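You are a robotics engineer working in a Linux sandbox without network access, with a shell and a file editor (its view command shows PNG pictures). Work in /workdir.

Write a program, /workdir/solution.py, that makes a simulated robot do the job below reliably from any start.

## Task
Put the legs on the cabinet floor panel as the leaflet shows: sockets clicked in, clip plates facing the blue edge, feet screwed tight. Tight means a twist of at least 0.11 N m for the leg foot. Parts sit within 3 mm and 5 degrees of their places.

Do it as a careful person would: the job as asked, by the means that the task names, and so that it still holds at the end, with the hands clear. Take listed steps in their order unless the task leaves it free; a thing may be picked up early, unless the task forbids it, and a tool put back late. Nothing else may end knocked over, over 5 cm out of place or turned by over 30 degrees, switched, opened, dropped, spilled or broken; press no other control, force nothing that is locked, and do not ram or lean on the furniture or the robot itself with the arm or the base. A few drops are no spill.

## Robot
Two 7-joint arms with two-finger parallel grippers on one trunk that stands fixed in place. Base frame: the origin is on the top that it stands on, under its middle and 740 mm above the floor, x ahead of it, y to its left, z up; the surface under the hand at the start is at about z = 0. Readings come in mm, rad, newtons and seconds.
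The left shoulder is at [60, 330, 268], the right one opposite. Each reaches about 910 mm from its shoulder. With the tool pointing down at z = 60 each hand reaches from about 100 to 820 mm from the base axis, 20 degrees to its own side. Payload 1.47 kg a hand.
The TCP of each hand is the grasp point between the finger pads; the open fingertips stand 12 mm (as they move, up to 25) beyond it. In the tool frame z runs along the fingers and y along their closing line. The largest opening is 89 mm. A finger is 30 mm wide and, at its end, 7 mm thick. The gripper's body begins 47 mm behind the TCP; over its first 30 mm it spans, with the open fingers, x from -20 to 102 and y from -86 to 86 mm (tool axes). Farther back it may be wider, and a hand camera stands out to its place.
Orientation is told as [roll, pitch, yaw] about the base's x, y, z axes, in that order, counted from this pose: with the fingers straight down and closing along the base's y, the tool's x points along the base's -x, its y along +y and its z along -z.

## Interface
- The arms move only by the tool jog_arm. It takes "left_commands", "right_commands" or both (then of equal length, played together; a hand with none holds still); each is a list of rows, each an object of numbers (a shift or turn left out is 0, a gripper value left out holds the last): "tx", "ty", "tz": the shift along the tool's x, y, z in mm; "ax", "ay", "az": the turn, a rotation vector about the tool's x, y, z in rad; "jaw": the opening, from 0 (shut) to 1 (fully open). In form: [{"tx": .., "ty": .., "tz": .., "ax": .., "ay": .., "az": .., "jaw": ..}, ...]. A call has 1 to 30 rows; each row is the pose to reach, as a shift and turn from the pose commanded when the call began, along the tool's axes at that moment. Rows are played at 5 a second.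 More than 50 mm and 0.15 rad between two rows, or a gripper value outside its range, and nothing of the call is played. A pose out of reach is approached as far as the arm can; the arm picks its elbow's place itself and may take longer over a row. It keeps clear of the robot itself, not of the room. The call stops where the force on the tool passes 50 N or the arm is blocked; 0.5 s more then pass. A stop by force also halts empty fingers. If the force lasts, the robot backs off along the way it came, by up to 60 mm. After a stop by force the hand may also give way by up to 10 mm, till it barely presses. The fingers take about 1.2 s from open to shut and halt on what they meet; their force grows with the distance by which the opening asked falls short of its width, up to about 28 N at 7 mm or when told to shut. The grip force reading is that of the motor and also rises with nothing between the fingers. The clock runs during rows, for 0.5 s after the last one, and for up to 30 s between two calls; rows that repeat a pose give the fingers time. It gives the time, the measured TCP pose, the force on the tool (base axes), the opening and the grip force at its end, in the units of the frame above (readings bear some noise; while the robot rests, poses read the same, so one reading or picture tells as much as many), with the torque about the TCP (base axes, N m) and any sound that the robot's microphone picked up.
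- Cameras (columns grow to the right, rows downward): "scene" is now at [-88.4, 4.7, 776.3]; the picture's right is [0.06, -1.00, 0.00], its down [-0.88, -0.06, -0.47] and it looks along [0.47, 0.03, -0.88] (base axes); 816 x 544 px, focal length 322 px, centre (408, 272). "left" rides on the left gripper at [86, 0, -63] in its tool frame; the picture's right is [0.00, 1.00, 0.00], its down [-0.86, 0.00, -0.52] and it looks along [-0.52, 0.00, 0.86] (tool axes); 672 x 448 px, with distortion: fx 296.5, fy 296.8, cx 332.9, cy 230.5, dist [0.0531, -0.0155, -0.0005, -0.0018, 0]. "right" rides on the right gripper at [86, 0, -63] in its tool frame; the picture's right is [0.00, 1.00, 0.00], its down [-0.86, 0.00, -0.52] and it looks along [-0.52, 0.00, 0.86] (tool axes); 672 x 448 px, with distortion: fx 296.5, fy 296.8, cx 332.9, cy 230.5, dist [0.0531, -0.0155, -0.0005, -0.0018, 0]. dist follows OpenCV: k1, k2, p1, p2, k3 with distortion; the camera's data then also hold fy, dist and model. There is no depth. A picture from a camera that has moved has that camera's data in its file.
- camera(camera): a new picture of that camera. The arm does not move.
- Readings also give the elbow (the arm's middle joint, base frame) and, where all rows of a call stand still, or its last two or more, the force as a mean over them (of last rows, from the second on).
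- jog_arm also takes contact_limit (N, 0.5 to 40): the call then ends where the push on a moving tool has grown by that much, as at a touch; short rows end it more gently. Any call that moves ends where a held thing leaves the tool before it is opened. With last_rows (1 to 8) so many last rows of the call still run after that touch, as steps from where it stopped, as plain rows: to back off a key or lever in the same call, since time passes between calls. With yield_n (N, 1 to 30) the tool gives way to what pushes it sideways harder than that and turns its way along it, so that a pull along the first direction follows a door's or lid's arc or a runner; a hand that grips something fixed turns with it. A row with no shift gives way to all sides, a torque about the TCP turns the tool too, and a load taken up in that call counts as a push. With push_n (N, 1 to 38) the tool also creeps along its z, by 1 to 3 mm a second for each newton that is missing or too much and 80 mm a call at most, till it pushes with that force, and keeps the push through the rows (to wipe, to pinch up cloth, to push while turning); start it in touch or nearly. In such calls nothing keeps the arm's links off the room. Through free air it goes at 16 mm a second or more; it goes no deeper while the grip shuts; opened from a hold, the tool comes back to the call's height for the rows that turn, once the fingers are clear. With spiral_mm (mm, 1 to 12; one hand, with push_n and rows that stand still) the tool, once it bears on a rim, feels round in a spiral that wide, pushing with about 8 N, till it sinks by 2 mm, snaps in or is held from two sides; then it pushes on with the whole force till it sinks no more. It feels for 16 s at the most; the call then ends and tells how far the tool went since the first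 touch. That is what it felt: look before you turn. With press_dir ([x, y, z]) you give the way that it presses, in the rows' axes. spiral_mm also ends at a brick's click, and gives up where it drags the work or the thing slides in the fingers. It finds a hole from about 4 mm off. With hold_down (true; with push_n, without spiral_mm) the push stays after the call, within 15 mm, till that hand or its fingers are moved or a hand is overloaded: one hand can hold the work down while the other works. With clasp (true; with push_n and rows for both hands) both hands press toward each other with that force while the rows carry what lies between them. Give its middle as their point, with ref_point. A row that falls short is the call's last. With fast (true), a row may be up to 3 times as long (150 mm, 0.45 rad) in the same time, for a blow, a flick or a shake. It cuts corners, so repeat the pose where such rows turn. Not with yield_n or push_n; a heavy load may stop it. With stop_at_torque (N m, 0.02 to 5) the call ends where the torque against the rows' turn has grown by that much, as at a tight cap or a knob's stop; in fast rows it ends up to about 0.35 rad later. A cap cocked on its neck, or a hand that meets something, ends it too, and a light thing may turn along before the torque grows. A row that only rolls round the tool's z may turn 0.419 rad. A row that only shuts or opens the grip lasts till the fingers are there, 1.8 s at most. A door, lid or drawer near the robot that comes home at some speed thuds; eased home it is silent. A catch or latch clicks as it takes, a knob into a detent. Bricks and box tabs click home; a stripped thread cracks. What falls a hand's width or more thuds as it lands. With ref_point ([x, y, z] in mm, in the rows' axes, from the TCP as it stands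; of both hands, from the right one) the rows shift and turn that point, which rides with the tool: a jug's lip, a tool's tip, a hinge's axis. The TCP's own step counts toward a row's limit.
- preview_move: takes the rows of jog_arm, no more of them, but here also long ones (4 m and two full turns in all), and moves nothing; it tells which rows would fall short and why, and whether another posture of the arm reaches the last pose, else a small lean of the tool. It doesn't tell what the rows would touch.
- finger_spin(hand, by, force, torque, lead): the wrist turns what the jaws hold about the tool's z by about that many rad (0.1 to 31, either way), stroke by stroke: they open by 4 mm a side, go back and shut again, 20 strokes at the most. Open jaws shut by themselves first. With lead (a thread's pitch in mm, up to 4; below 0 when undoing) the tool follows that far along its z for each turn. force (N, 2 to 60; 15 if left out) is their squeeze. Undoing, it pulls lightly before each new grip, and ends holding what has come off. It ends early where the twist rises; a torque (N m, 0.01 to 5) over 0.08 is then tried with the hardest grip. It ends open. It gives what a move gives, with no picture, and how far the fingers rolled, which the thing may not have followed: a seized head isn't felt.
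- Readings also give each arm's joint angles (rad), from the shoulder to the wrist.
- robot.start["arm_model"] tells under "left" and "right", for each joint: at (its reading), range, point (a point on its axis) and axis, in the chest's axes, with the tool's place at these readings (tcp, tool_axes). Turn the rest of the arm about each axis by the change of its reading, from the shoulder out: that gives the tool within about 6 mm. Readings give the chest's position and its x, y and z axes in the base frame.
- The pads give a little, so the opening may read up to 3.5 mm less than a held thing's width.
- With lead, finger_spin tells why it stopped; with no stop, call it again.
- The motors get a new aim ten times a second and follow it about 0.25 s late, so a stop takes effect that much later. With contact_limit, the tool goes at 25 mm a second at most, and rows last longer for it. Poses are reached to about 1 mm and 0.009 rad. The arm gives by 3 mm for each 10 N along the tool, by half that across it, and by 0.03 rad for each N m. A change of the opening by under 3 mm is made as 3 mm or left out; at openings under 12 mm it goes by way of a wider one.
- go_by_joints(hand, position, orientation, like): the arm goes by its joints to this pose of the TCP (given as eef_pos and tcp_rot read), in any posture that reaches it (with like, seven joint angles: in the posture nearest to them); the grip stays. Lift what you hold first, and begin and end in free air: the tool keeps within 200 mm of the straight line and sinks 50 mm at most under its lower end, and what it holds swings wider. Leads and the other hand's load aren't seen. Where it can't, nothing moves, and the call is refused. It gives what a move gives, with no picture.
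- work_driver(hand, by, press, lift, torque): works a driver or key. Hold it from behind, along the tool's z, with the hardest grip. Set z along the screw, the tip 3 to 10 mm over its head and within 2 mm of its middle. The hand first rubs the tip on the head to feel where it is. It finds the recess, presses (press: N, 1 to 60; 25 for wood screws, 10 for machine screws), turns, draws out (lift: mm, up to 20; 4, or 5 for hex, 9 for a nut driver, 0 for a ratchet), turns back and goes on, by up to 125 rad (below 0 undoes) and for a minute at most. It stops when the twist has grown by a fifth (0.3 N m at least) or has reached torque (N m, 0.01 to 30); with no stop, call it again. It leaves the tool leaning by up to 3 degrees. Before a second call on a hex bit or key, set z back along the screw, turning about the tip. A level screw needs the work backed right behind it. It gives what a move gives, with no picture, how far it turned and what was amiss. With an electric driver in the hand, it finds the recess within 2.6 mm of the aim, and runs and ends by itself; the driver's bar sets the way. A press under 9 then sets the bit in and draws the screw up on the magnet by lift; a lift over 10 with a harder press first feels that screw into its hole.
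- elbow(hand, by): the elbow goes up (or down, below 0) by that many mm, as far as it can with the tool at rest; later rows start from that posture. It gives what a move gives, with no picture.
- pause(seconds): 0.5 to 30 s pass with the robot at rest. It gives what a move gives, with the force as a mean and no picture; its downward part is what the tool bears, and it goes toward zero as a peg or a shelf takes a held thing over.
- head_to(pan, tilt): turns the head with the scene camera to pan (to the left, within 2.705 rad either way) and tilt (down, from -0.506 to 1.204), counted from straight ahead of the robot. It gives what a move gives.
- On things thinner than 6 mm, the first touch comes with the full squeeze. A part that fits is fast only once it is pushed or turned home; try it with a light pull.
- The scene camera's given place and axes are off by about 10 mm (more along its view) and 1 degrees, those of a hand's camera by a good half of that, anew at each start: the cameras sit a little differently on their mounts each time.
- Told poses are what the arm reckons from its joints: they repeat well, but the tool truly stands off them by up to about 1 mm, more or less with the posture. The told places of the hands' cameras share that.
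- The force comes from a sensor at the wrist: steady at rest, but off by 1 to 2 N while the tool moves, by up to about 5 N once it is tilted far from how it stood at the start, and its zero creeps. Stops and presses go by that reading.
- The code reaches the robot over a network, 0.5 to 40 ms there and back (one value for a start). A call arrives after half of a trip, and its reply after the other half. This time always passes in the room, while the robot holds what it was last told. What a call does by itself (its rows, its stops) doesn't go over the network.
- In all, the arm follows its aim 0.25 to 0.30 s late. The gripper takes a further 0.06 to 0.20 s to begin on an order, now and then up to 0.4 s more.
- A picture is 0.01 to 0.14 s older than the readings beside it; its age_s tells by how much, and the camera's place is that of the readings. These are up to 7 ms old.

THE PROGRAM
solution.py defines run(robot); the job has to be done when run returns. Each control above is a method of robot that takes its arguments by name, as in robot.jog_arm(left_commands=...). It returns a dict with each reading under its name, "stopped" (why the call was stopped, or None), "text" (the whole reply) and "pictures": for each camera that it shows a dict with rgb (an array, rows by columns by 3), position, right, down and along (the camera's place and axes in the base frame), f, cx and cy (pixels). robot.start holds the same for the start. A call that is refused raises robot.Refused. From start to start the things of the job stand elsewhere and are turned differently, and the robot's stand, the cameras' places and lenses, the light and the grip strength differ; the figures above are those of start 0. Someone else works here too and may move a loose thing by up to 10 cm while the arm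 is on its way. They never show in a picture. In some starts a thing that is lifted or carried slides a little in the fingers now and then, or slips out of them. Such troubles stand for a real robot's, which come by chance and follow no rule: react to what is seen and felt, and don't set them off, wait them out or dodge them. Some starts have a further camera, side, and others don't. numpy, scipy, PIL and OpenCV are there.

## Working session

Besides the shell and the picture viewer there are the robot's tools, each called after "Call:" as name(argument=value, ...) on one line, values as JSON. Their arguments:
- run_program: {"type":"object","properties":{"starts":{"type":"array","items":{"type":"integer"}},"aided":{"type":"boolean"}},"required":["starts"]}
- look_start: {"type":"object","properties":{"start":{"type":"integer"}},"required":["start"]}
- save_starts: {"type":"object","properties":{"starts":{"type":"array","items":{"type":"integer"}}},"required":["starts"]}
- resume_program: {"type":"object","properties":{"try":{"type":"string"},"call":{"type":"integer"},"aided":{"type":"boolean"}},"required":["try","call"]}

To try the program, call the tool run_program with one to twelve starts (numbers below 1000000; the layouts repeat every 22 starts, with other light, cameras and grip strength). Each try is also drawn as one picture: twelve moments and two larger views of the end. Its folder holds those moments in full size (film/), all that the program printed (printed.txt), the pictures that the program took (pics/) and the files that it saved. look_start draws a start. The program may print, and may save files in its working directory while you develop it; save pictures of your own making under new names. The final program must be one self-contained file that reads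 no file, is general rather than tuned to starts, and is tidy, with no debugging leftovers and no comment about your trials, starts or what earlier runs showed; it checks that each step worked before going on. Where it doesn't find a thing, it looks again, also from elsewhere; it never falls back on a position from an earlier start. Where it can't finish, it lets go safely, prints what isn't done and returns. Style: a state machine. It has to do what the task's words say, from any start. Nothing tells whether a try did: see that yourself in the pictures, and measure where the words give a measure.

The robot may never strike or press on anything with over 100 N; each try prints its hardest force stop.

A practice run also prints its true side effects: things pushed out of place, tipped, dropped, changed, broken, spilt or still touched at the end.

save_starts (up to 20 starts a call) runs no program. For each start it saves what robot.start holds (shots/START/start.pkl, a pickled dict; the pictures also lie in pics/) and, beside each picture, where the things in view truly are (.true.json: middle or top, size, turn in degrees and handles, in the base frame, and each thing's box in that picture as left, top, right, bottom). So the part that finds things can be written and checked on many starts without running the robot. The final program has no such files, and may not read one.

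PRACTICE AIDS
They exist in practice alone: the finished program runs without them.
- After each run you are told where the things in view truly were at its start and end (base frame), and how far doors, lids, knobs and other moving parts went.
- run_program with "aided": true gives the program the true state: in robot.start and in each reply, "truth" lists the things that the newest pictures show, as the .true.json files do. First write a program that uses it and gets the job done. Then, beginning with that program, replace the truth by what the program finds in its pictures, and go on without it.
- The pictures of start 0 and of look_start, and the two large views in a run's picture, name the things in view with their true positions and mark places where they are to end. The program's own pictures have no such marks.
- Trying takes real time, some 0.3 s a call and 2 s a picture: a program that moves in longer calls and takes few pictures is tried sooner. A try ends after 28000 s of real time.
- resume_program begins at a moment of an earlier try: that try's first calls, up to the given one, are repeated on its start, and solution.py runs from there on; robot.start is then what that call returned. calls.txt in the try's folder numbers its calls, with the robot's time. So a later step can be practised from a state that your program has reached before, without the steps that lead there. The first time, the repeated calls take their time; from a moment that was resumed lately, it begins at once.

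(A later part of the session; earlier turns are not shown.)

```bash
cd /workdir && ls && wc -l src/*.py && md5sum solution.py && cat src/j_job.py
```

```text
__pycache__
build.sh
dev
pics
runs
shots
solution.py
solution_final_v44.py.txt
src
src_v26
src_v28
src_v29
src_v32
src_v38
src_v40
src_v42
src_v43
start0
view
   153 src/a_head.py
   132 src/b_things.py
   129 src/c_view.py
   129 src/d_panel.py
   201 src/e_find.py
   165 src/f_room.py
   117 src/g_body.py
   307 src/h_arm.py
   367 src/i_plan.py
   581 src/j_job.py
  2281 total
93d22a2cb264c66bb46b10e57e3c973f  solution.py
# ------------------------------------------------------------------------------------- the job

SURVEY_HEADINGS = np.array([35, -5, -45, -80]) * DEG
THREAD_LEAD = 3 / (2 * np.pi)    # per rad
STROKE_TWIST, TIGHT = 0.26, 0.18  # N m: the twist at which a stroke ends, and the least that counts as tight
SEATED = 4.0                     # how far above its place a part may seem to be
LIMITS = {"setback": 40, "survey": 3, "search": 8, "inspect": 30, "relay": 30, "shove": 8, "review": CLIP.count,
          "aim": 4, "trim": 3, "regrip": 3}


class Job:
    """The state machine: each state does its step and returns the next state."""

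    def __init__(self, robot):
        readings = dict(robot.start)
        self.arms = [Arm(robot, hand, readings) for hand in HANDS]
        self.counts = Counter()
        self.views = []       # the pictures that the room is mapped from
        self.room = None
        self.openings = []    # hole, arm and lean for the places that are due next
        self.wanted = []      # the loose parts that are due next, or else those that bar their places
        self.rests = []       # where parts were last put down, since one was fitted
        self.arm = None       # the arm at work
        self.part = None      # the part that it works on
        self.grip = None
        self.hole = None      # where the part goes; None if it is only put down on the panel
        self.seat = None      # the part's place, as the last picture showed it
        self.home = None      # the tool's pose when it holds the part in that place
        self.seen = None      # the part's pose, as the last picture showed it

    def run(self):
        state = self.survey
        while state:
            try:
                state = state()
            except Setback as setback:
                print("Setback:", setback)
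                state = self.recover if self.allows("setback") else self.finish
        steps = [f"{kind.name} {hole + 1}" for kind, hole in self.open_steps()]
        print("Not done: " + ", ".join(steps) if steps else "All parts are fitted.")

    # Bookkeeping

    def allows(self, what):
        self.counts[what] += 1
        return self.counts[what] <= LIMITS[what]

    def open_steps(self):
        done = [(part.kind, part.hole) for part in self.room.parts if part.done] if self.room else []
        return [(kind, hole) for kind in KINDS for hole in range(kind.count) if (kind, hole) not in done]

    def note_fitted(self):
        """List the part as being in its place, to be checked there."""
        self.part = Part(self.part.kind, seat_pose(self.room, self.part.kind, self.hole), hole=self.hole)
        self.room.parts.append(self.part)

    # Shared moves

    def park(self, arm):
        if row_count(arm.pose(), parking(arm.hand)) > 0.5:
            arm.grip(FULL_OPENING)
            arm.travel(parking(arm.hand))

    def take_over(self, arm):
        for other in self.arms:
            if other is not arm:
                self.park(other)
        self.arm = arm

    def sweep(self, round_number):
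        """Pictures of the whole table, in each round from other places."""
        views = []
        for arm in self.arms:
            for outward in SURVEY_HEADINGS + (0, 15, -15)[round_number % 3] * DEG:
                arm.fly(lookout(arm.hand, outward, 330 + 60 * (round_number % 2)))
                views.append(arm.look())
            arm.fly(parking(arm.hand))
            views.append(arm.look())
        return views

    def go_and_see(self, part, arms, offset=0.0):
        """Bring the camera of the first arm that can do so to a new view of the part; tells whether one could."""
        for arm in arms:
            pose = viewpoint(arm, part, offset)
            if pose is not None:
                part.tried.append(pose)
                self.take_over(arm)
                arm.grip(FULL_OPENING)
                arm.travel(pose)
                return True
        return False

    def close_on(self, pose, distance, width):
        """From that far behind the pose, feel the way to it and close the fingers."""
        arm, above = self.arm, backed(pose, distance)
        arm.make_sure([pose] + lift_way(pose))
        arm.move(above)
        arm.align(np.zeros(3), above[:3, 3])
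        arm.tare()
        if arm.feel(pose[:3, 2] * (pose[2, 3] - arm.pose()[2, 3]) / pose[2, 2], 4, 6):
            raise Setback(f"the fingers met something on their way to the {self.part.kind.name}")
        arm.arrive(pose, None)
        arm.grip(0)
        if not width - 5 < arm.opening() < width + 3:
            raise Setback(f"the fingers did not close on the {self.part.kind.name}")

    def take_load(self, pose):
        """The part, at this pose, is now in the fingers."""
        self.room.parts.remove(self.part)
        self.arm.load = Part(self.part.kind, inverse(self.arm.pose()) @ pose)
        self.arm.width = self.arm.opening()

    # Measuring

    def hidden(self, view, but=None):
        mask = self.room.hidden(view, but)
        if self.arm.load:
            mask |= view.cover([apply(view.tool, piece) for piece in self.arm.load.pieces()], 5)
        return mask

    def look_around(self):
        view = self.arm.look()
        self.room.take_in(view, self.hidden(view))
        return view

    def measure_load(self, view):
        """Find how the part lies in the fingers now: as before, slid along its axis, tipped, or moved in any way."""
        load, looks = self.arm.load, [(view, view.fingers)]
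        kind, pose = load.kind, view.tool @ load.pose
        pivot = view.tool @ frame((0, 0, 14), rot_y(np.arctan2(load.pose[0, 2], load.pose[2, 2])))
        twist = {LEG: 0.3, CLIP: 0.05}.get(kind, 0)

        def best(guesses, spread, reaches, doubt):
            fit = ranked(fit_part(looks, kind, guess, pivot, (*spread, twist), reaches) for guess in guesses)[0]
            return replace(fit, score=fit.score - doubt)

        spun = [pose @ frame(axes=rot_z(spin * DEG)) for spin in (range(0, 90, 18) if kind is LEG else (0,))]
        still = best(spun, (0.5, 1, 0.4, 0, 0.004), (6, 4, 2.5, 2.5), 0)
        pose = pose @ frame(axes=rot_z(yaw_of(inverse(pose) @ still.pose)))
        slid = [guess @ frame(-UP * depth) for guess in spun for depth in (5, 11, 17)]
        tipped = [pivot @ frame(axes=rot_y(angle * DEG)) @ inverse(pivot) @ pose for angle in (8, -8)]
        fit = ranked([still, best([pose], (0.5, 1, 5, 0, 0.008), (16, 8, 4, 2.5, 2.5), 0.06),
                      best(slid, (0.5, 1, 3, 0, 0.008), (8, 4, 2.5, 2.5), 0.08),
                      best(tipped, (2, 0.3, 3, 0, 0.05), (12, 8, 4, 2.5), 0.2),
                      best([pose], (3, 1, 4, 0, 0.08), (24, 16, 8, 4, 2.5), 0.2)])[0]
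        load.pose, load.score = inverse(view.tool) @ fit.pose, fit.score

    def measure_place(self, view):
        """The motion that takes the hole from where it is mapped to where this view shows it."""
        near = self.room.hole(self.hole)[:3, 3] + UP * PANEL_TOP
        return refit_panel(view, self.room.panel, near, self.hidden(view)) @ inverse(self.room.panel)

    def measure_fitted(self, view, motion, part):
        """Fit a part that is in its place, or has stuck on the way there."""
        kind, hidden = part.kind, self.hidden(view, part)
        spread = (0.8, 0.8, 2, 0.01, 0.01, 0.2) if kind is CLIP else (0.4, 0.4, 3, 0.01, 0.01, 0)
        fits = []
        for height in np.arange(0, kind.rim - kind.seat + 4, 7):
            for yaw in np.array([0, 15, -15, 30, -30] if kind is CLIP else [0]) * DEG:
                pose = motion @ part.pose @ frame(UP * height, rot_z(yaw))
                fits.append(fit_part([(view, hidden)], kind, pose, pose, spread))
                fits[-1].score -= 0.005 * height
        fit = ranked(fits)[0]
        if kind is SOCKET:
            fit.pose = square_yaw(view, fit.pose, hidden)
        return fit

    # States: finding things

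    def survey(self):
        """Find the panel, calibrate the cameras on it and list the parts."""
        if not self.allows("survey"):
            return self.finish
        for arm in self.arms:
            arm.move(shifted(arm.pose(), UP * max(0, 350 - arm.pose()[2, 3])))
            arm.fly(parking(arm.hand))
        self.views = self.sweep(self.counts["survey"] - 1)
        high = [view for view in self.views if view.axes[2, 2] < -0.95]
        panel, contrast = search_panel(high)
        panel, agreement = calibrate(high, panel)
        if contrast < 0.12 or agreement < 0.75:
            raise Setback("the panel was not found")
        self.map_room(face_blue_edge(high, panel))
        return self.calibrate_closely

    def map_room(self, panel):
        for view in self.views:
            view.refresh()
        self.room = Room(panel, find_leaflet(self.views, panel), find_table(self.views, panel))
        for view in self.views:
            self.room.take_in(view, self.room.hidden(view))
        for arm in self.arms:
            arm.room = self.room

    def calibrate_closely(self):
        """Look at the panel from near by and from all sides, for an exact calibration."""
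        for arm in self.arms:
            self.take_over(arm)
            for angle, back in ((0, 40), (90, 60), (135, 20), (-90, 60), (-135, 20)):
                pose = self.room.panel @ frame(axes=rot_z(angle * DEG)) @ frame((-back, 0, 200), tool_axes(0))
                if arm.gaps([pose], FULL_OPENING)[0] > WAY_MARGIN and arm.way_to(pose):
                    arm.travel(pose)
                    self.views.append(arm.look())
        self.map_room(calibrate(self.views, self.room.panel)[0])
        self.views = []
        return self.choose

    def search(self):
        """Look over the whole table again."""
        if not self.allows("search"):
            return self.finish
        for arm in self.arms:
            arm.barred = []
            self.park(arm)
        self.room.take_in_strays(self.sweep(self.counts["search"]))
        return self.choose

    def inspect(self):
        """Look at a doubtful thing from three sides, to find out what it is and how it lies."""
        if not self.allows("inspect"):
            return self.finish
        room, views = self.room, []
        thing = next(part for part in room.parts if part.doubtful)
        target = Part(thing.kind, thing.pose)
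        while len(views) < 3 and self.go_and_see(target, nearest_first(self.arms, thing), self.counts["inspect"]):
            views.append(self.arm.look())
        looks = [(view, room.explained(view, thing)) for view in views]
        room.parts.remove(thing)
        kinds = dict(self.open_steps()) if looks else ()
        fits = ranked(fit_fallen(looks, kind, thing, room) for kind in kinds)
        if fits and fits[0].score > 0.44 - 0.21 * room.need:
            part = replace(fits[0], tried=thing.tried)
            part.pose = levelled(part.kind, part.pose) if stands(part.pose) else part.pose
            room.parts = [old for old in room.parts if old not in room.overlapping(part)] + [part]
        return self.choose

    def choose(self):
        """Settle on the next part, the hand that takes it and the place where it goes."""
        steps = self.open_steps()
        if not steps:
            return self.review if self.allows("review") else self.finish
        if any(part.doubtful for part in self.room.parts):
            return self.inspect
        self.room.need = ramp(self.counts["search"], 1, 4)
        kind = steps[0][0]
        able = {hole: servers(self.arms, kind, hole) for other, hole in steps if other is kind}
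        self.openings = sorted(((hole, arm, lean) for hole in able for arm, lean in able[hole]),
                               key=lambda option: (len(able[option[0]]), option[1] is not self.arm,
                                                   option[1].distance(self.room.hole(option[0]))))
        self.wanted = self.room.loose(kind) if self.openings else self.room.in_the_way(kind, able)
        self.wanted.sort(key=lambda part: (part.pose[2, 3] < 10, -part.score))
        standing = [part for part in self.wanted if stands(part.pose)]
        rightings = (righting_way(self.arms, part, part.kind.lies) for part in self.wanted if part not in standing)
        way = (next(filter(None, rightings), None) or direct_way(self.openings, standing)
               or relay_way(self.arms, standing[::-1]))
        if not way:
            return self.shove
        if way[3] is None and not self.allows("relay"):
            return self.finish
        arm, self.part, self.grip, self.hole = way
        self.home = None
        for what in ("aim", "trim", "regrip"):
            self.counts[what] = 0
        self.take_over(arm)
        return self.pick

    # States: carrying

    def shove(self):
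        """Push a part that cannot be gripped where it lies into the open."""
        way = next(filter(None, (shoving_way(self.arms, part) for part in self.wanted)), None)
        if not way or not self.allows("shove"):
            return self.search
        arm, self.part, pose, shift = way
        self.take_over(arm)
        arm.grip(0)
        arm.travel(backed(pose, HOVER))
        arm.make_sure([pose, shifted(pose, shift)])
        arm.tare()
        self.part.doubtful = True
        arm.feel(pose[:3, 2] * HOVER, 4, 4)
        if arm.pose()[2, 3] < pose[2, 3] + 6:
            arm.feel(shift + RUN_UP * unit(shift), 4, 6)
            pushed = flat_distance(arm.pose()[:3, 3], pose[:3, 3]) - RUN_UP
            self.part.pose, self.part.tried = shifted(self.part.pose, pushed * unit(shift)), []
        arm.move(backed(arm.pose(), HOVER))
        return self.choose

    def pick(self):
        """Look at the part from above and once more just before the fingers pass it, then lift it."""
        arm, part, grip = self.arm, self.part, self.grip
        arm.grip(grip.opening)
        arm.travel(backed(part.pose @ grip.pose, HOVER))
        part.tried.append(arm.pose())
        clear = clearing_distance(grip)
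        for close in (False, True):
            expected = part.pose
            view = arm.look() if close else self.look_around()
            listed = part in self.room.parts and part.kind is grip.kind
            fit = fit_resting(view, part.kind, part.pose, self.hidden(view, part))
            # In the hand's shadow a part takes on the colour of the wood; less is asked with each new attempt.
            part.doubtful = listed and fit.score < (0.2 if close else 0.35) / len(part.tried)
            if listed and fit.score > 0.35:
                # The turn of a standing leg is that of its tenon, which does not matter for the grip.
                standing_leg = part.kind is LEG and stands(expected)
                part.pose = frame(fit.pose[:3, 3], expected[:3, :3]) if standing_leg else fit.pose
            if not listed or part.doubtful or not grip_is_free(arm, part, grip, 0):
                arm.move(backed(expected @ grip.pose, HOVER))
                if close:
                    self.look_around()
                return self.choose
            if not close:
                arm.move(backed(part.pose @ grip.pose, clear))
        self.close_on(part.pose @ grip.pose, clear, grip.width)
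        self.take_load(part.pose)
        arm.load.pose[1, 3] = inverse(grip.pose)[1, 3]
        arm.go(lift_way(arm.pose()))
        self.measure_load(arm.look())
        return self.put_down if self.hole is None else self.aim

    def put_down(self):
        """Put the part down, as nearly upright as the grip allows, where it is easier to take."""
        arm = self.arm
        self.hole = self.home = None
        rest = best_rest(arm, self.arms, self.openings, self.rests)
        if rest is None:
            return self.finish
        self.rests = self.rests[-3:] + [rest]
        planned = arm.load.pose
        arm.travel(lift_way(rest @ inverse(planned))[-1])
        self.measure_load(arm.look())
        if arm.load.kind is LEG:
            rest = rest @ frame(axes=rot_z(yaw_of(inverse(planned) @ arm.load.pose)))
        laid = Part(arm.load.kind, rest, seen_from=1000, doubtful=True)
        self.room.parts.append(laid)
        arm.go(lift_way(rest @ inverse(arm.load.pose))[::-1][:-1])
        arm.tare()
        arm.feel(-UP * 18, 4, 4)
        arm.feel(-UP * 14, 1, 2.5)
        arm.release()
        if laid.kind is CLIP and stands(rest) and arm.width < 30:
            # A finger inside the ring may have wedged itself; it comes free as it slides down.
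            arm.feel(-UP * 8, 1, 12)
        laid.doubtful = not stands(rest)
        arm.move(backed(arm.pose(), HOVER))
        return self.choose

    def aim(self):
        """Carry the part over its place and measure both in one picture."""
        arm, room, kind = self.arm, self.room, self.arm.load.kind
        angle = best_turn(arm, arm.load, self.hole)
        if angle is None or not self.allows("aim"):
            return self.put_down
        self.seat = seat_pose(room, kind, self.hole) @ frame(axes=rot_z(angle))
        self.home = self.seat @ inverse(arm.load.pose)
        arm.travel(shifted(self.home, UP * (kind.rim - kind.seat + HOVER_AT_PLACE)))
        view = arm.look()
        self.measure_load(view)
        motion = self.measure_place(view)
        seat, held = motion @ self.seat, arm.pose() @ arm.load.pose
        if kind is LEG:
            socket = self.measure_fitted(view, motion, room.fitted(SOCKET, self.hole)).pose
            square = yaw_of(held) + wrap(yaw_of(socket) - yaw_of(held), QUARTER)
            seat = frame((*socket[:2, 3], seat[2, 3]), rot_z(square))
        elif kind is not CLIP:
            seat = frame(seat[:3, 3], rot_z(yaw_of(held)))
        planned, self.seat, self.home = self.home, seat, seat @ inverse(arm.load.pose)
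        as_planned = row_count(planned, self.home) < 2 and abs(self.home[2, 3] - planned[2, 3]) < 5
        return self.insert if as_planned else self.aim

    # States: fitting

    def insert(self):
        """Lower the part by feel; where it meets the rim, the torque tells which way to shift it."""
        arm, kind, held = self.arm, self.arm.load.kind, self.arm.load.pose
        rise = UP * (kind.rim - kind.seat + 4)
        lowest = lowest_level(arm, self.home)
        if kind is CLIP:
            arm.move(shifted(self.home, rise + UP * 28))
            arm.feel(-UP * 28, 3, 3)
        else:
            arm.move(shifted(self.home, rise))
        for _ in range(6):
            arm.align(held[:3, 3], self.seat[:3, 3])
            arm.tare()
            arm.lower(lowest, 4 if kind in (SOCKET, FOOT) else 8 if kind is LEG else 2.5)
            if arm.pose()[2, 3] < max(lowest + 2.5, self.home[2, 3] + kind.slack):
                return {SOCKET: self.click, FOOT: self.start_thread}.get(kind, self.let_go)
            force, torque = arm.wrench()[:3], 1000 * arm.wrench()[3:]
            torque -= np.cross(arm.pose()[:3, :3] @ held[:3, 3], force)
            toward_contact = unit(np.cross(UP, torque))
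            self.seat = shifted(self.seat, toward_contact if kind in (CLIP, FOOT) else -toward_contact)
            arm.nudge([UP * (self.home[2, 3] + rise[2] + 2 - arm.pose()[2, 3]) * share for share in (0.5, 1)])
            if kind is LEG and abs(torque[2]) > 20:
                self.seat = self.seat @ frame(axes=rot_z(2.5 * DEG * np.sign(torque[2])))
                arm.move(shifted(self.seat, rise) @ inverse(held))
        raise Setback(f"the {kind.name} did not go in")

    def click(self):
        """Push the socket home, giving way sideways between the pushes."""
        arm = self.arm
        for push in (25, 32, 38, 38, 38):
            if "snap" not in arm.sounds:
                arm.nudge([0.1 * arm.wrench()[:3] * (1, 1, 0)])
                arm.play([row((0, 0, 0))] * 8, push_n=push, press_dir=(-UP @ arm.pose()[:3, :3]).tolist())
        if "snap" not in arm.sounds:
            arm.nudge([-UP, -2 * UP, -2 * UP])
        if "snap" not in arm.sounds:
            raise Setback("the socket did not click")
        return self.let_go

    def let_go(self):
        """Leave the part in its place."""
        arm = self.arm
        arm.unload()
        self.note_fitted()
        self.part.fast = "snap" in arm.sounds
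        arm.release(10)
        arm.move(shifted(arm.pose(), UP * 90))
        return self.check

    def start_thread(self):
        """Leave the foot resting on its thread."""
        arm = self.arm
        arm.unload()
        self.note_fitted()
        self.seen = shifted(self.seat, UP * (arm.pose()[2, 3] - self.home[2, 3]))
        arm.release()
        return self.screw

    def screw(self):
        """Turn the foot down its thread, stroke by stroke and slowly at the end, till it is tight."""
        arm, foot = self.arm, self.part
        axis, opening, held = self.seat[:3, 3], FOOT.width + 12, (inverse(self.home) @ self.seat)[:3, 3]
        height = self.seen[2, 3] - axis[2]

        def turned(angle, rise):
            return frame(axis + UP * max(rise, 0), rot_z(angle)) @ frame(-axis) @ self.home

        def angle_now():
            return yaw_of(arm.pose() @ inverse(self.home))

        first, last = stroke_range(arm, turned, opening, self.hole)
        arm.move(turned(0, height))
        for _ in range(int(12 * np.pi / max(first - last, 0.5))):
            if arm.follow([turned(angle, height) for angle in (*np.arange(angle_now(), first, STROKE_STEP), first)]):
                raise Setback("the hand met something in turning back")
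            arm.align(held, axis)
            arm.tare()
            arm.grip(0)
            if arm.opening() < FOOT.width - 5:
                raise Setback("the fingers did not close on the foot")
            start = angle_now()
            stroke = np.arange(start, last, -STROKE_STEP if height > 3 else -STROKE_STEP / 5)
            arm.wind([turned(angle, height - (start - angle) * THREAD_LEAD) for angle in stroke], held, STROKE_TWIST)
            height -= (start - angle_now()) * THREAD_LEAD
            twist = arm.twist(held)
            arm.grip(opening)
            foot.fast = twist - arm.twist(held) > TIGHT
            if foot.fast:
                break
        arm.move(shifted(arm.pose(), UP * 90))
        return self.check

    def trim(self):
        """Turn a clip so that its plate faces the blue edge."""
        arms = sorted(self.arms, key=lambda arm: arm is not self.arm)
        way = turning_way(arms, self.seen, self.seat)
        if not way:
            self.room.need = 1.0
            way = turning_way(arms, self.seen, self.seat)
        if not way:
            return self.regrip
        arm, grip = way
        self.take_over(arm)
        arm.grip(grip.opening)
        arm.travel(backed(self.seen @ grip.pose, HOVER))
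        self.close_on(self.seen @ grip.pose, 28, grip.width)
        arm.follow([pose @ grip.pose for pose in line(self.seen, self.seat, 2, 0.03) + [self.seat]])
        arm.grip(grip.opening)
        arm.move(backed(self.seat @ grip.pose, HOVER))
        self.part.tried = []
        self.go_and_see(self.part, nearest_first(self.arms, self.part))
        return self.check

    def regrip(self):
        """Take hold again of a part that has not gone home."""
        if self.home is None or not self.allows("regrip"):
            return self.finish
        arm, kind = self.arm, self.part.kind
        pose = shifted(self.home, UP * (self.seen[2, 3] - self.seat[2, 3]))
        arm.grip(kind.width + 12)
        arm.travel(shifted(pose, UP * 70))
        if kind is FOOT:
            return self.screw
        self.close_on(pose, 60, kind.width)
        self.take_load(self.seen)
        arm.move(shifted(arm.pose(), UP * (kind.rim - kind.seat + 40)), 10)
        self.counts["aim"] = 0
        return self.aim

    def check(self):
        """See whether the part sits in its place."""
        part, view = self.part, self.arm.look()
        motion = self.measure_place(view)
        fit = self.measure_fitted(view, motion, part)
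        self.seen, seat = fit.pose, motion @ part.pose
        if fit.score < (0.3 if part.kind is CLIP else 0.45):
            part.tried = part.tried or [view.tool]
            if len(part.tried) < 3 and self.go_and_see(part, [self.arm]):
                return self.check
            if part is not self.room.stack(part.hole)[-1]:
                return self.finish
            self.room.parts.remove(part)
            self.home = None
            return self.search
        if self.seen[2, 3] > seat[2, 3] + SEATED or part.kind in (SOCKET, FOOT) and not part.fast:
            return self.regrip
        if part.kind is CLIP and abs(yaw_of(inverse(seat) @ self.seen)) > (2 + 0.8 * self.counts["trim"]) * DEG:
            self.seat = seat
            return self.trim if self.allows("trim") else self.finish
        if part.kind is SOCKET:
            part.pose = frame(part.pose[:3, 3], rot_z(yaw_of(self.seen)))
        part.done, self.home, self.rests = True, None, []
        self.counts["search"] = self.counts["inspect"] = 0
        return self.choose

    def review(self):
        """Look at a clip once more at the end, as tightening the foot may have turned its leg."""
        self.hole = self.counts["review"] - 1
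        self.part = self.room.fitted(CLIP, self.hole)
        self.part.tried, self.counts["trim"] = [], 1
        if not self.go_and_see(self.part, nearest_first(self.arms, self.part)):
            return self.choose
        self.part.done = False
        return self.check

    # States: setbacks and the end

    def recover(self):
        """Get the hand clear and find out how things stand."""
        arm = self.arm
        if arm is None:
            return self.survey
        lost = arm.load is not None and not arm.holds()
        if lost:
            arm.load = None
            if self.home is not None and flat_distance(arm.pose()[:3, 3], self.home[:3, 3]) < 50:
                self.note_fitted()
        arm.unload()
        if not arm.load and arm.opening() > 5:
            arm.release()
        arm.withdraw()
        if self.views:
            return self.calibrate_closely
        if arm.load:
            return self.put_down if self.hole is None else self.aim
        arm.grip(FULL_OPENING)
        if self.part in self.room.parts and self.part.hole is not None and not self.part.done:
            return self.check
        if self.part in self.room.loose():
            self.part.doubtful = True
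        return self.search if lost else self.choose

    def finish(self):
        """Set down whatever is still held and take the hands away."""
        for arm in self.arms:
            with suppress(Setback):
                if arm.holds():
                    arm.tare()
                    arm.lower(20, 3)
                    arm.release()
                    arm.move(backed(arm.pose(), HOVER))
            arm.load, arm.barred = None, []
            with suppress(Setback):
                if self.room:
                    self.park(arm)


def run(robot):
    Job(robot).run()
```

```bash
cd /workdir && ls runs | tail -8 && ls runs/044* | head -30 && cat src/i_plan.py
```

```text
044_start452
044_start455
044_start458
044_start460
044_start461
045_start442
046_start442
047_start275
runs/044_start442:
calls.txt
film
film.png
pics
printed.txt
solution.py

runs/044_start444:
calls.txt
film
film.png
pics
printed.txt
solution.py

runs/044_start446:
calls.txt
film
film.png
pics
printed.txt
solution.py

runs/044_start447:
calls.txt
film
film.png
pics
printed.txt
# --------------------------------------------------------------------------- grips and places

HOVER = 100.0         # how far behind its grip the hand first looks at a part
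HOVER_AT_PLACE = 75.0
PLATE_WIDTH, PLATE_THICKNESS = 50.0, 4.5
STROKE_STEP = 7.5 * DEG
SHOVES = (40, 80, 130, 190, 260)    # how far a part may be pushed
RUN_UP = 10.0
CAMERA = np.array([86.0, 0, -63])    # in the tool frame
SIDES = np.array([0, 45, -45, 90, -90, 135, -135, 180]) * DEG
LEANS = np.array([0, 20, -20, 30, -30, 40, -40]) * DEG
SPINS = np.stack([rot_z(angle) for angle in np.arange(0, 360, 5) * DEG])
# Spots for putting a part down, in the panel's frame and from its middle outward.
RESTS = sorted(np.vstack([block((0, -40, 35, -85), (0, -45, 45, -80, 80), (PANEL_TOP,)),
                          block((0, -80, 80), (-300, 300, -380, 380), (0,))]), key=np.linalg.norm)


@dataclass
class Grip:
    """A way of gripping a part; the pose is the tool's, in the part's frame."""
    kind: Kind
    pose: np.ndarray
    width: float
    lean: float
    drawback: float = 0.0
    opening: float = 0.0
    room: float = 0.0

    def load(self):
        """The part as it lies in the fingers."""
        return Part(self.kind, inverse(self.pose))


def backed(pose, distance):
    return pose @ frame((0, 0, -distance))


def grip_from_above(kind, closing, lean=0.0, middle=0.0, width=None):
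    """The two grips that close along this heading, around a point that far from the part's axis."""
    width = width or kind.width
    tips = max(kind.tips, (17.5 if kind is SOCKET else 3.5) + 15 * abs(np.sin(lean)))
    place = rot_z(closing) @ (middle, 0, tips)
    drawback = 8 * abs(lean) + 3 * (width != kind.width) + (15 * abs(np.cos(closing)) if width == CLIP.width else 0)
    poses = [backed(frame(place, tool_axes(closing + side, lean)), finger_reach(width)) for side in (QUARTER, -QUARTER)]
    return [Grip(kind, pose, width, lean, drawback) for pose in poses]


def grips_across(kind, leans):
    """Grips across an upright part, with which it can be set into its place."""
    closings = QUARTER + np.arange(-16, 17, 8) * DEG if kind is CLIP else np.arange(0, 180, 10) * DEG
    grips = [grip for closing in closings for lean in leans for grip in grip_from_above(kind, closing, lean)]
    # A finger that comes in askew over a clip's plate would meet the plate's end.
    return [grip for grip in grips if kind is not CLIP or -grip.pose[0, 2] * abs(grip.pose[0, 1]) < 0.1]


def any_grips(kind):
    """All grips on an upright part; a clip can also be taken lengthwise, or by its wall with one finger inside."""
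    ways = grips_across(kind, LEANS)
    if kind is CLIP:
        ways += [grip for lean in LEANS for grip in grip_from_above(kind, 0, lean, 7, 56)]
        walls = [(0, 24, 22)] + [(side * angle * DEG, 18.6, 11) for side in (1, -1) for angle in (70, 80, 90)]
        ways += [grip for closing, middle, width in walls for grip in grip_from_above(kind, closing, 0, middle, width)]
    return ways


def grips_around(part):
    """Grips on a part that lies in any way: the fingers close level and lean as far as they can."""
    grips = []
    for closing, middle, width in part.kind.holds:
        closing = part.pose[:3, :3] @ closing
        down = unit(closing * closing[2] - UP)
        for side in (closing, -closing) if abs(closing[2]) < 0.2 else ():
            for lean in np.arange(-60, 51, 10) * DEG:
                centre = frame(apply(part.pose, middle), np.stack([np.cross(side, down), side, down], 1) @ rot_y(-lean))
                for tips in ((0, 0, 12), (7, 0, 6), (-7, 0, 6)):
                    pose = inverse(part.pose) @ backed(centre @ frame(tips), finger_reach(width))
                    x, y, z = apply(inverse(pose), part.kind.corners).T
                    if np.abs(y[(np.abs(x) < 17) & (z < finger_reach(width) + 2)]).max(initial=0) < width / 2 + 1.5:
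                        off_centre = abs(tips[0]) / 2 + abs(middle[2] - part.kind.height / 2) / 10
                        grips.append(Grip(part.kind, pose, width, lean, 5 * lean ** 2 + off_centre))
    return grips


def awkwardness(arm, pose):
    """A cost for the turn of the camera toward the arm's own shoulder."""
    angle = abs(wrap(yaw_of(pose) - heading(pose[:3, 3] - SHOULDER[arm.hand])))
    return 1.5 * angle + 40 * max(angle - 150 * DEG, 0)


def nearest_first(arms, part):
    return sorted(arms, key=lambda arm: arm.distance(part.pose))


def way_through(stops):
    return [pose for start, goal in zip(stops, stops[1:]) for pose in line(start, goal, 20)]


def lift_way(pose):
    raised = shifted(pose, UP * 25)
    return line(pose, raised, 13) + line(raised, backed(raised, HOVER - 25), 25)


def clearing_distance(grip):
    """How far behind the grip the part still lies ahead of the open fingertips."""
    return finger_reach(grip.opening) + 10 - apply(inverse(grip.pose), grip.kind.corners)[:, 2].min()


def grip_is_free(arm, part, grip, least=1.5):
    """Whether there is room for the grip and the lift; the load may brush what it already lies against."""
    pose, corners = part.pose @ grip.pose, apply(part.pose, part.kind.corners)
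    if arm.gaps([pose] + line(pose, backed(pose, HOVER), 20), grip.opening, [part]).min() < least:
        return False
    touching = [other for other in arm.room.parts if other.gaps(corners).min() < 3]
    least = np.clip(arm.room.gaps(corners + UP * 25, touching).min() - 1, -2 - 10 * arm.room.need, least)
    return arm.gaps(lift_way(pose)[1:], grip.width, touching, grip.load()).min() > least


def grip_is_reached(arm, part, grip):
    """Whether the arm has a way to the grip, and away from it with its load."""
    pose = part.pose @ grip.pose
    return (arm.route(parking(arm.hand), backed(pose, HOVER), grip.opening)
            and arm.route(lift_way(pose)[-1], parking(arm.hand), grip.width, grip.load()))


def best_grip(arm, part, ways, suits=lambda grip: True):
    """Of these grips, the one with the most room around it that the arm can make and that suits, or None."""
    if arm.distance(part.pose) > 850:
        return None
    options = []
    for width in {grip.width for grip in ways}:
        alike = [grip for grip in ways if grip.width == width]
        for slack in (14, 7):
            gaps = arm.hand_gaps([part.pose @ grip.pose for grip in alike], width + slack, [part])
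            options += [replace(grip, opening=width + slack, room=min(gap, 10) + slack / 2)
                        for grip, gap in zip(alike, gaps) if gap > 1.5]
    options.sort(key=lambda grip: awkwardness(arm, part.pose @ grip.pose) + grip.drawback - grip.room
                 + 20 * part.was_tried(backed(part.pose @ grip.pose, HOVER)))
    return next((grip for grip in options if posture(arm.hand, part.pose @ grip.pose) is not None
                 and grip_is_free(arm, part, grip) and suits(grip) and grip_is_reached(arm, part, grip)), None)


def viewpoint(arm, part, offset):
    """A pose from which the arm sees the part from a new side, or None; a fitted clip is not seen from behind."""
    sides = yaw_of(part.pose) + offset + SIDES[:5 if part.kind is CLIP and part.hole is not None else None]
    poses = []
    for distance in (140, 210):
        for lean in np.array([15, 0, 30, -20, -35]) * DEG:
            around = [backed(frame(part.middle(), tool_axes(side, lean)), distance) for side in sides]
            poses += sorted(around, key=lambda pose: awkwardness(arm, pose))
    return next((pose for pose in poses if not part.was_tried(pose)
                 and arm.room.in_sight(part.middle(), apply(pose, CAMERA))
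                 and arm.gaps([pose], FULL_OPENING)[0] > FLIGHT_GAP
                 and arm.route(parking(arm.hand), pose, FULL_OPENING)), None)


def seat_pose(room, kind, hole):
    """Where a part belongs; a leg lies square with its socket and a clip's plate faces the blue edge."""
    if kind is LEG:
        return shifted(room.fitted(SOCKET, hole).pose, UP * (LEG.seat - SOCKET.seat))
    return room.hole(hole) @ frame(UP * kind.seat, rot_z(np.pi))


def best_turn(arm, load, hole):
    """The turn about its axis with which the arm can best set the load into its place, or None."""
    kind, room = load.kind, arm.room
    swings = np.array([0, 18, -18] if kind is FOOT else [0]) * DEG
    options = []
    for angle in {CLIP: [0.0], FOOT: np.arange(24) * 15 * DEG}.get(kind, np.arange(4) * QUARTER):
        home, *turned = (seat_pose(room, kind, hole) @ frame(axes=rot_z(angle + swing)) @ inverse(load.pose)
                         for swing in swings)
        way = line(home, shifted(home, UP * (kind.rim - kind.seat + HOVER_AT_PLACE)), 30)
        gap = arm.gaps([*turned, home, *way], kind.width + 12, room.stack(hole)).min()
        if gap > 3:
            off_panel = flat_distance(apply(home, CAMERA * (1, 1, 0)), room.panel[:3, 3])
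            options.append((awkwardness(arm, home) + off_panel / 15 - min(gap, 25), angle))
    return min(options)[1] if options else None


def servers(arms, kind, hole):
    """The arms that can set a part into this place, each with its lean; upright hands if there are any."""
    for lean in (0, 30 * DEG, 40 * DEG, 20 * DEG):
        closings = np.array([90, 74, 106] if kind is CLIP else [0, 30, 60]) * DEG
        loads = [grip.load() for closing in closings for grip in grip_from_above(kind, closing, lean)]
        able = [(arm, lean) for arm in arms if any(best_turn(arm, load, hole) is not None for load in loads)]
        if able:
            return able
    return []


def direct_way(openings, parts):
    """The first way of taking one of the parts straight to a place: arm, part, grip and hole; or None."""
    for hole, arm, lean in openings:
        for part in parts:
            grip = best_grip(arm, part, grips_across(part.kind, [lean]),
                             lambda grip: best_turn(arm, grip.load(), hole) is not None)
            if grip:
                return arm, part, grip, hole
    return None


def relay_way(arms, parts):
    """The first way of taking one of the parts at all, to put it down where it is easier to take; or None."""
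    for part in parts:
        for arm in nearest_first(arms, part):
            grip = best_grip(arm, part, any_grips(part.kind))
            if grip:
                return arm, part, grip, None
    return None


def lowest_level(arm, home):
    """How low the TCP may go in setting the load into its place; with a clip, the leg may meet the palm first."""
    poses = [shifted(home, UP * rise) for rise in range(-2, 30)]
    free = arm.hand_gaps(poses, arm.opening()) > 0.5 if arm.load.kind is CLIP else [True]
    return poses[np.argmax(free)][2, 3]


def stroke_range(arm, turned, opening, hole):
    """The angles between which the hand can turn about a leg; turned(angle, rise) gives its pose."""
    def limit(step):
        angle = 0.0
        while abs(angle) < 150 * DEG and arm.gaps([turned(angle, 10), turned(angle + step, 0)], opening,
                                                  arm.room.stack(hole)).min() > 2:
            angle += step
        return angle

    first, last = limit(STROKE_STEP), limit(-STROKE_STEP)
    first = min(first, max(90 * DEG, last + 180 * DEG))
    return first, max(last, first - 180 * DEG)


def turning_grips():
    """Grips for turning a fitted clip: on both ends of its plate from the front, or on one end from the side."""
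    tips = [((42 - 15 * lean, 0, 6 + 15 * np.sin(lean)), 0, lean, PLATE_WIDTH, 14)
            for lean in np.arange(0, 41, 10) * DEG]
    tips += [((32.7, end * (17 + 15 * np.cos(lean)), 15 - 15 * np.sin(lean)), end * QUARTER, lean, PLATE_THICKNESS, 10)
             for lean in np.array([40, 35, 45, 30, 50]) * DEG for end in (1, -1)]
    return [Grip(CLIP, backed(frame(place, axes), finger_reach(width)), width, lean, opening=width + slack)
            for place, side, lean, width, slack in tips
            for axes in (tool_axes(side, lean), tool_axes(side + np.pi, -lean))]


def turning_way(arms, clip, seat):
    """A way of turning a fitted clip from its pose into its seat: arm and grip; or None."""
    for grip in turning_grips():
        stops = [backed(clip @ grip.pose, HOVER), clip @ grip.pose, seat @ grip.pose, backed(seat @ grip.pose, HOVER)]
        for arm in arms:
            clips = [part for part in arm.room.parts if part.kind is CLIP]
            if (arm.gaps(way_through(stops), grip.opening, clips).min() > 1
                    and arm.route(parking(arm.hand), stops[0], grip.opening)):
                return arm, grip
    return None


def laid_axes(load, width, lie):
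    """The load's axes when it is laid down in this way, or None if the hand would be in the way."""
    options = lie @ SPINS[:1 if load.kind is CLIP else None]
    ups = options[:, 2] @ load.pose[:3, :3].T
    axes = options[np.argmin(ups[:, 2] + np.abs(ups[:, 1]))]
    home = load.kind.resting(axes, np.zeros(3)) @ inverse(load.pose)
    spheres = placed(home, hand_balls(width + 16))
    return axes if home[2, 2] < -0.4 and (spheres[:, 2] - spheres[:, 3]).min() > 2.5 else None


def free_rests(arm, load, width, lie):
    """Poses, on the panel or beside it, in which the arm can lay its load down in this way."""
    room, kind, axes = arm.room, load.kind, laid_axes(load, width, lie)
    space = 50 if stands(lie) else 70
    spots = apply(room.panel, RESTS)
    if lie[2, 2] < 0.9:
        # A part that is still to be righted needs room for a leaning hand.
        spots = sorted(spots, key=lambda spot: -room.gaps(spot + circle(110, 110, 12)).mean())
    for spot in spots if axes is not None else ():
        if room.beyond_rim(spot) > -60 or room.gaps(spot[None] + UP * 80)[0] < space or any(
                part.gaps(spot[None] + UP * 10)[0] < space for part in room.parts):
            continue
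        rests = [kind.resting(rot_z(angle) @ axes, spot) for angle in np.arange(0, 360, 15) * DEG]
        ways = ([rest @ inverse(load.pose)] + lift_way(rest @ inverse(load.pose))
                for rest in sorted(rests, key=lambda rest: awkwardness(arm, rest @ inverse(load.pose))))
        free = (way[0] @ load.pose for way in ways if arm.gaps([*way, backed(way[0], HOVER)], width + 16).min() > 2
                and arm.route(parking(arm.hand), way[-1], width, load))
        yield from islice(free, 1 if kind is not CLIP and abs(lie[2, 2]) > 0.9 else None)


def righting_way(arms, part, lies):
    """A way of taking a fallen part so that it can be laid down in the first of these lies possible; or None."""
    grips = grips_around(part)
    for lie in lies:
        laid = [(grip, laid_axes(grip.load(), grip.width, lie)) for grip in grips]
        ways = [replace(grip, drawback=grip.drawback + 10 * (axes @ grip.pose[:3, 2])[2])
                for grip, axes in laid if axes is not None]
        for arm in nearest_first(arms, part):
            grip = best_grip(arm, part, ways,
                             lambda grip: next(free_rests(arm, grip.load(), grip.width, lie), None) is not None)
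            if grip:
                return arm, part, grip, None
    return None


def opening_shifts(room, part):
    """The shifts by which the part can be moved to where it has more room, the best first."""
    corners = apply(part.pose, part.kind.corners)
    raised = corners * (1, 1, 0) + UP * (corners[:, 2].min() + 60)

    def merit(shift):
        way = flat_distance(part.middle() + shift, OPEN_SPOT) + np.linalg.norm(shift)
        return room.gaps(raised + shift, [part]).min() - way / 30

    def is_free(shift):
        gaps = room.gaps(corners + UP * 4 + np.linspace(0 * shift, shift, 9)[:, None], [part]).min(1)
        return gaps.min() > gaps[0] - 1.5 and room.beyond_rim(part.middle() + shift) < -60

    shifts = np.vstack([circle(length, 0, 24) for length in SHOVES]) @ room.panel[:3, :3].T
    return sorted((shift for shift in shifts if merit(shift) > merit(0 * shift) - 3 and is_free(shift)),
                  key=merit, reverse=True)


def shoving_poses(arm, part, ahead):
    """Poses of the shut fingers just behind a part, or inside the ring of a standing clip."""
    corners = apply(part.pose, part.kind.corners)
    low, high = corners[:, 2].min(), corners[:, 2].max()
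    spot = (part.middle() - (((part.middle() - corners) @ ahead).max() + 2 * RUN_UP) * ahead)[:2]
    behind, inside = [], []
    for lean in LEANS:
        raised = 15 * abs(np.sin(lean))
        for axes in (tool_axes(heading(ahead) + side, lean) for side in SIDES):
            behind += [backed(frame((*spot, height + raised), axes), finger_reach(0))
                       for height in (low + 6, PANEL_TOP + 3.5) if height < high - 10]
            if part.kind is CLIP and stands(part.pose) and axes[:, 2] @ ahead < 0.1:
                through = frame(apply(part.pose, UP * 28), axes)
                inside.append(backed(through, finger_reach(0) - (16 - raised) / np.cos(lean)))
    return [pose for poses, skip in ((inside, [part]), (behind, [])) if poses
            for pose in compress(poses, arm.hand_gaps(poses, 0, skip) > 2)]


def shoving_way(arms, part):
    """A way of moving a part into the open with shut fingers: arm, part, first pose and shift; or None."""
    for shift in opening_shifts(arms[0].room, part):
        for pose in shoving_poses(arms[0], part, unit(shift)):
            end = shifted(pose, shift + RUN_UP * unit(shift))
            stops = [backed(pose, HOVER), pose, end, backed(end, HOVER)]
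            for arm in nearest_first(arms, part):
                if (arm.gaps(way_through(stops), 0, [part]).min() > 1
                        and all(arm.route(parking(arm.hand), stop, 0) for stop in stops[::3])):
                    return arm, part, pose, shift
    return None


def best_rest(arm, arms, openings, used):
    """The most upright new pose in which the arm can put its load down, if possible one to be taken on from."""
    kind = arm.load.kind
    for index, lie in enumerate(kind.lies):
        first, upright = None, lie[2, 2] > 0.9
        rests = free_rests(arm, arm.load, arm.width, lie)
        for rest in islice((rest for rest in rests if all(row_count(rest, old) > 1 for old in used)), 150):
            first = rest if first is None else first
            pose, stray = (levelled(kind, rest), 4 * DEG) if upright else (rest, 12 * DEG)
            outcomes = (Part(kind, frame(pose[:3, 3] + (3 * side, 0, 0), rot_z(stray * side) @ pose[:3, :3]))
                        for side in (1, -1))
            if all(direct_way(openings, [part]) if upright else righting_way(arms, part, kind.lies[:min(index, 3)])
                   for part in outcomes):
                return rest
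        if first is not None:
            return first
    return None
```

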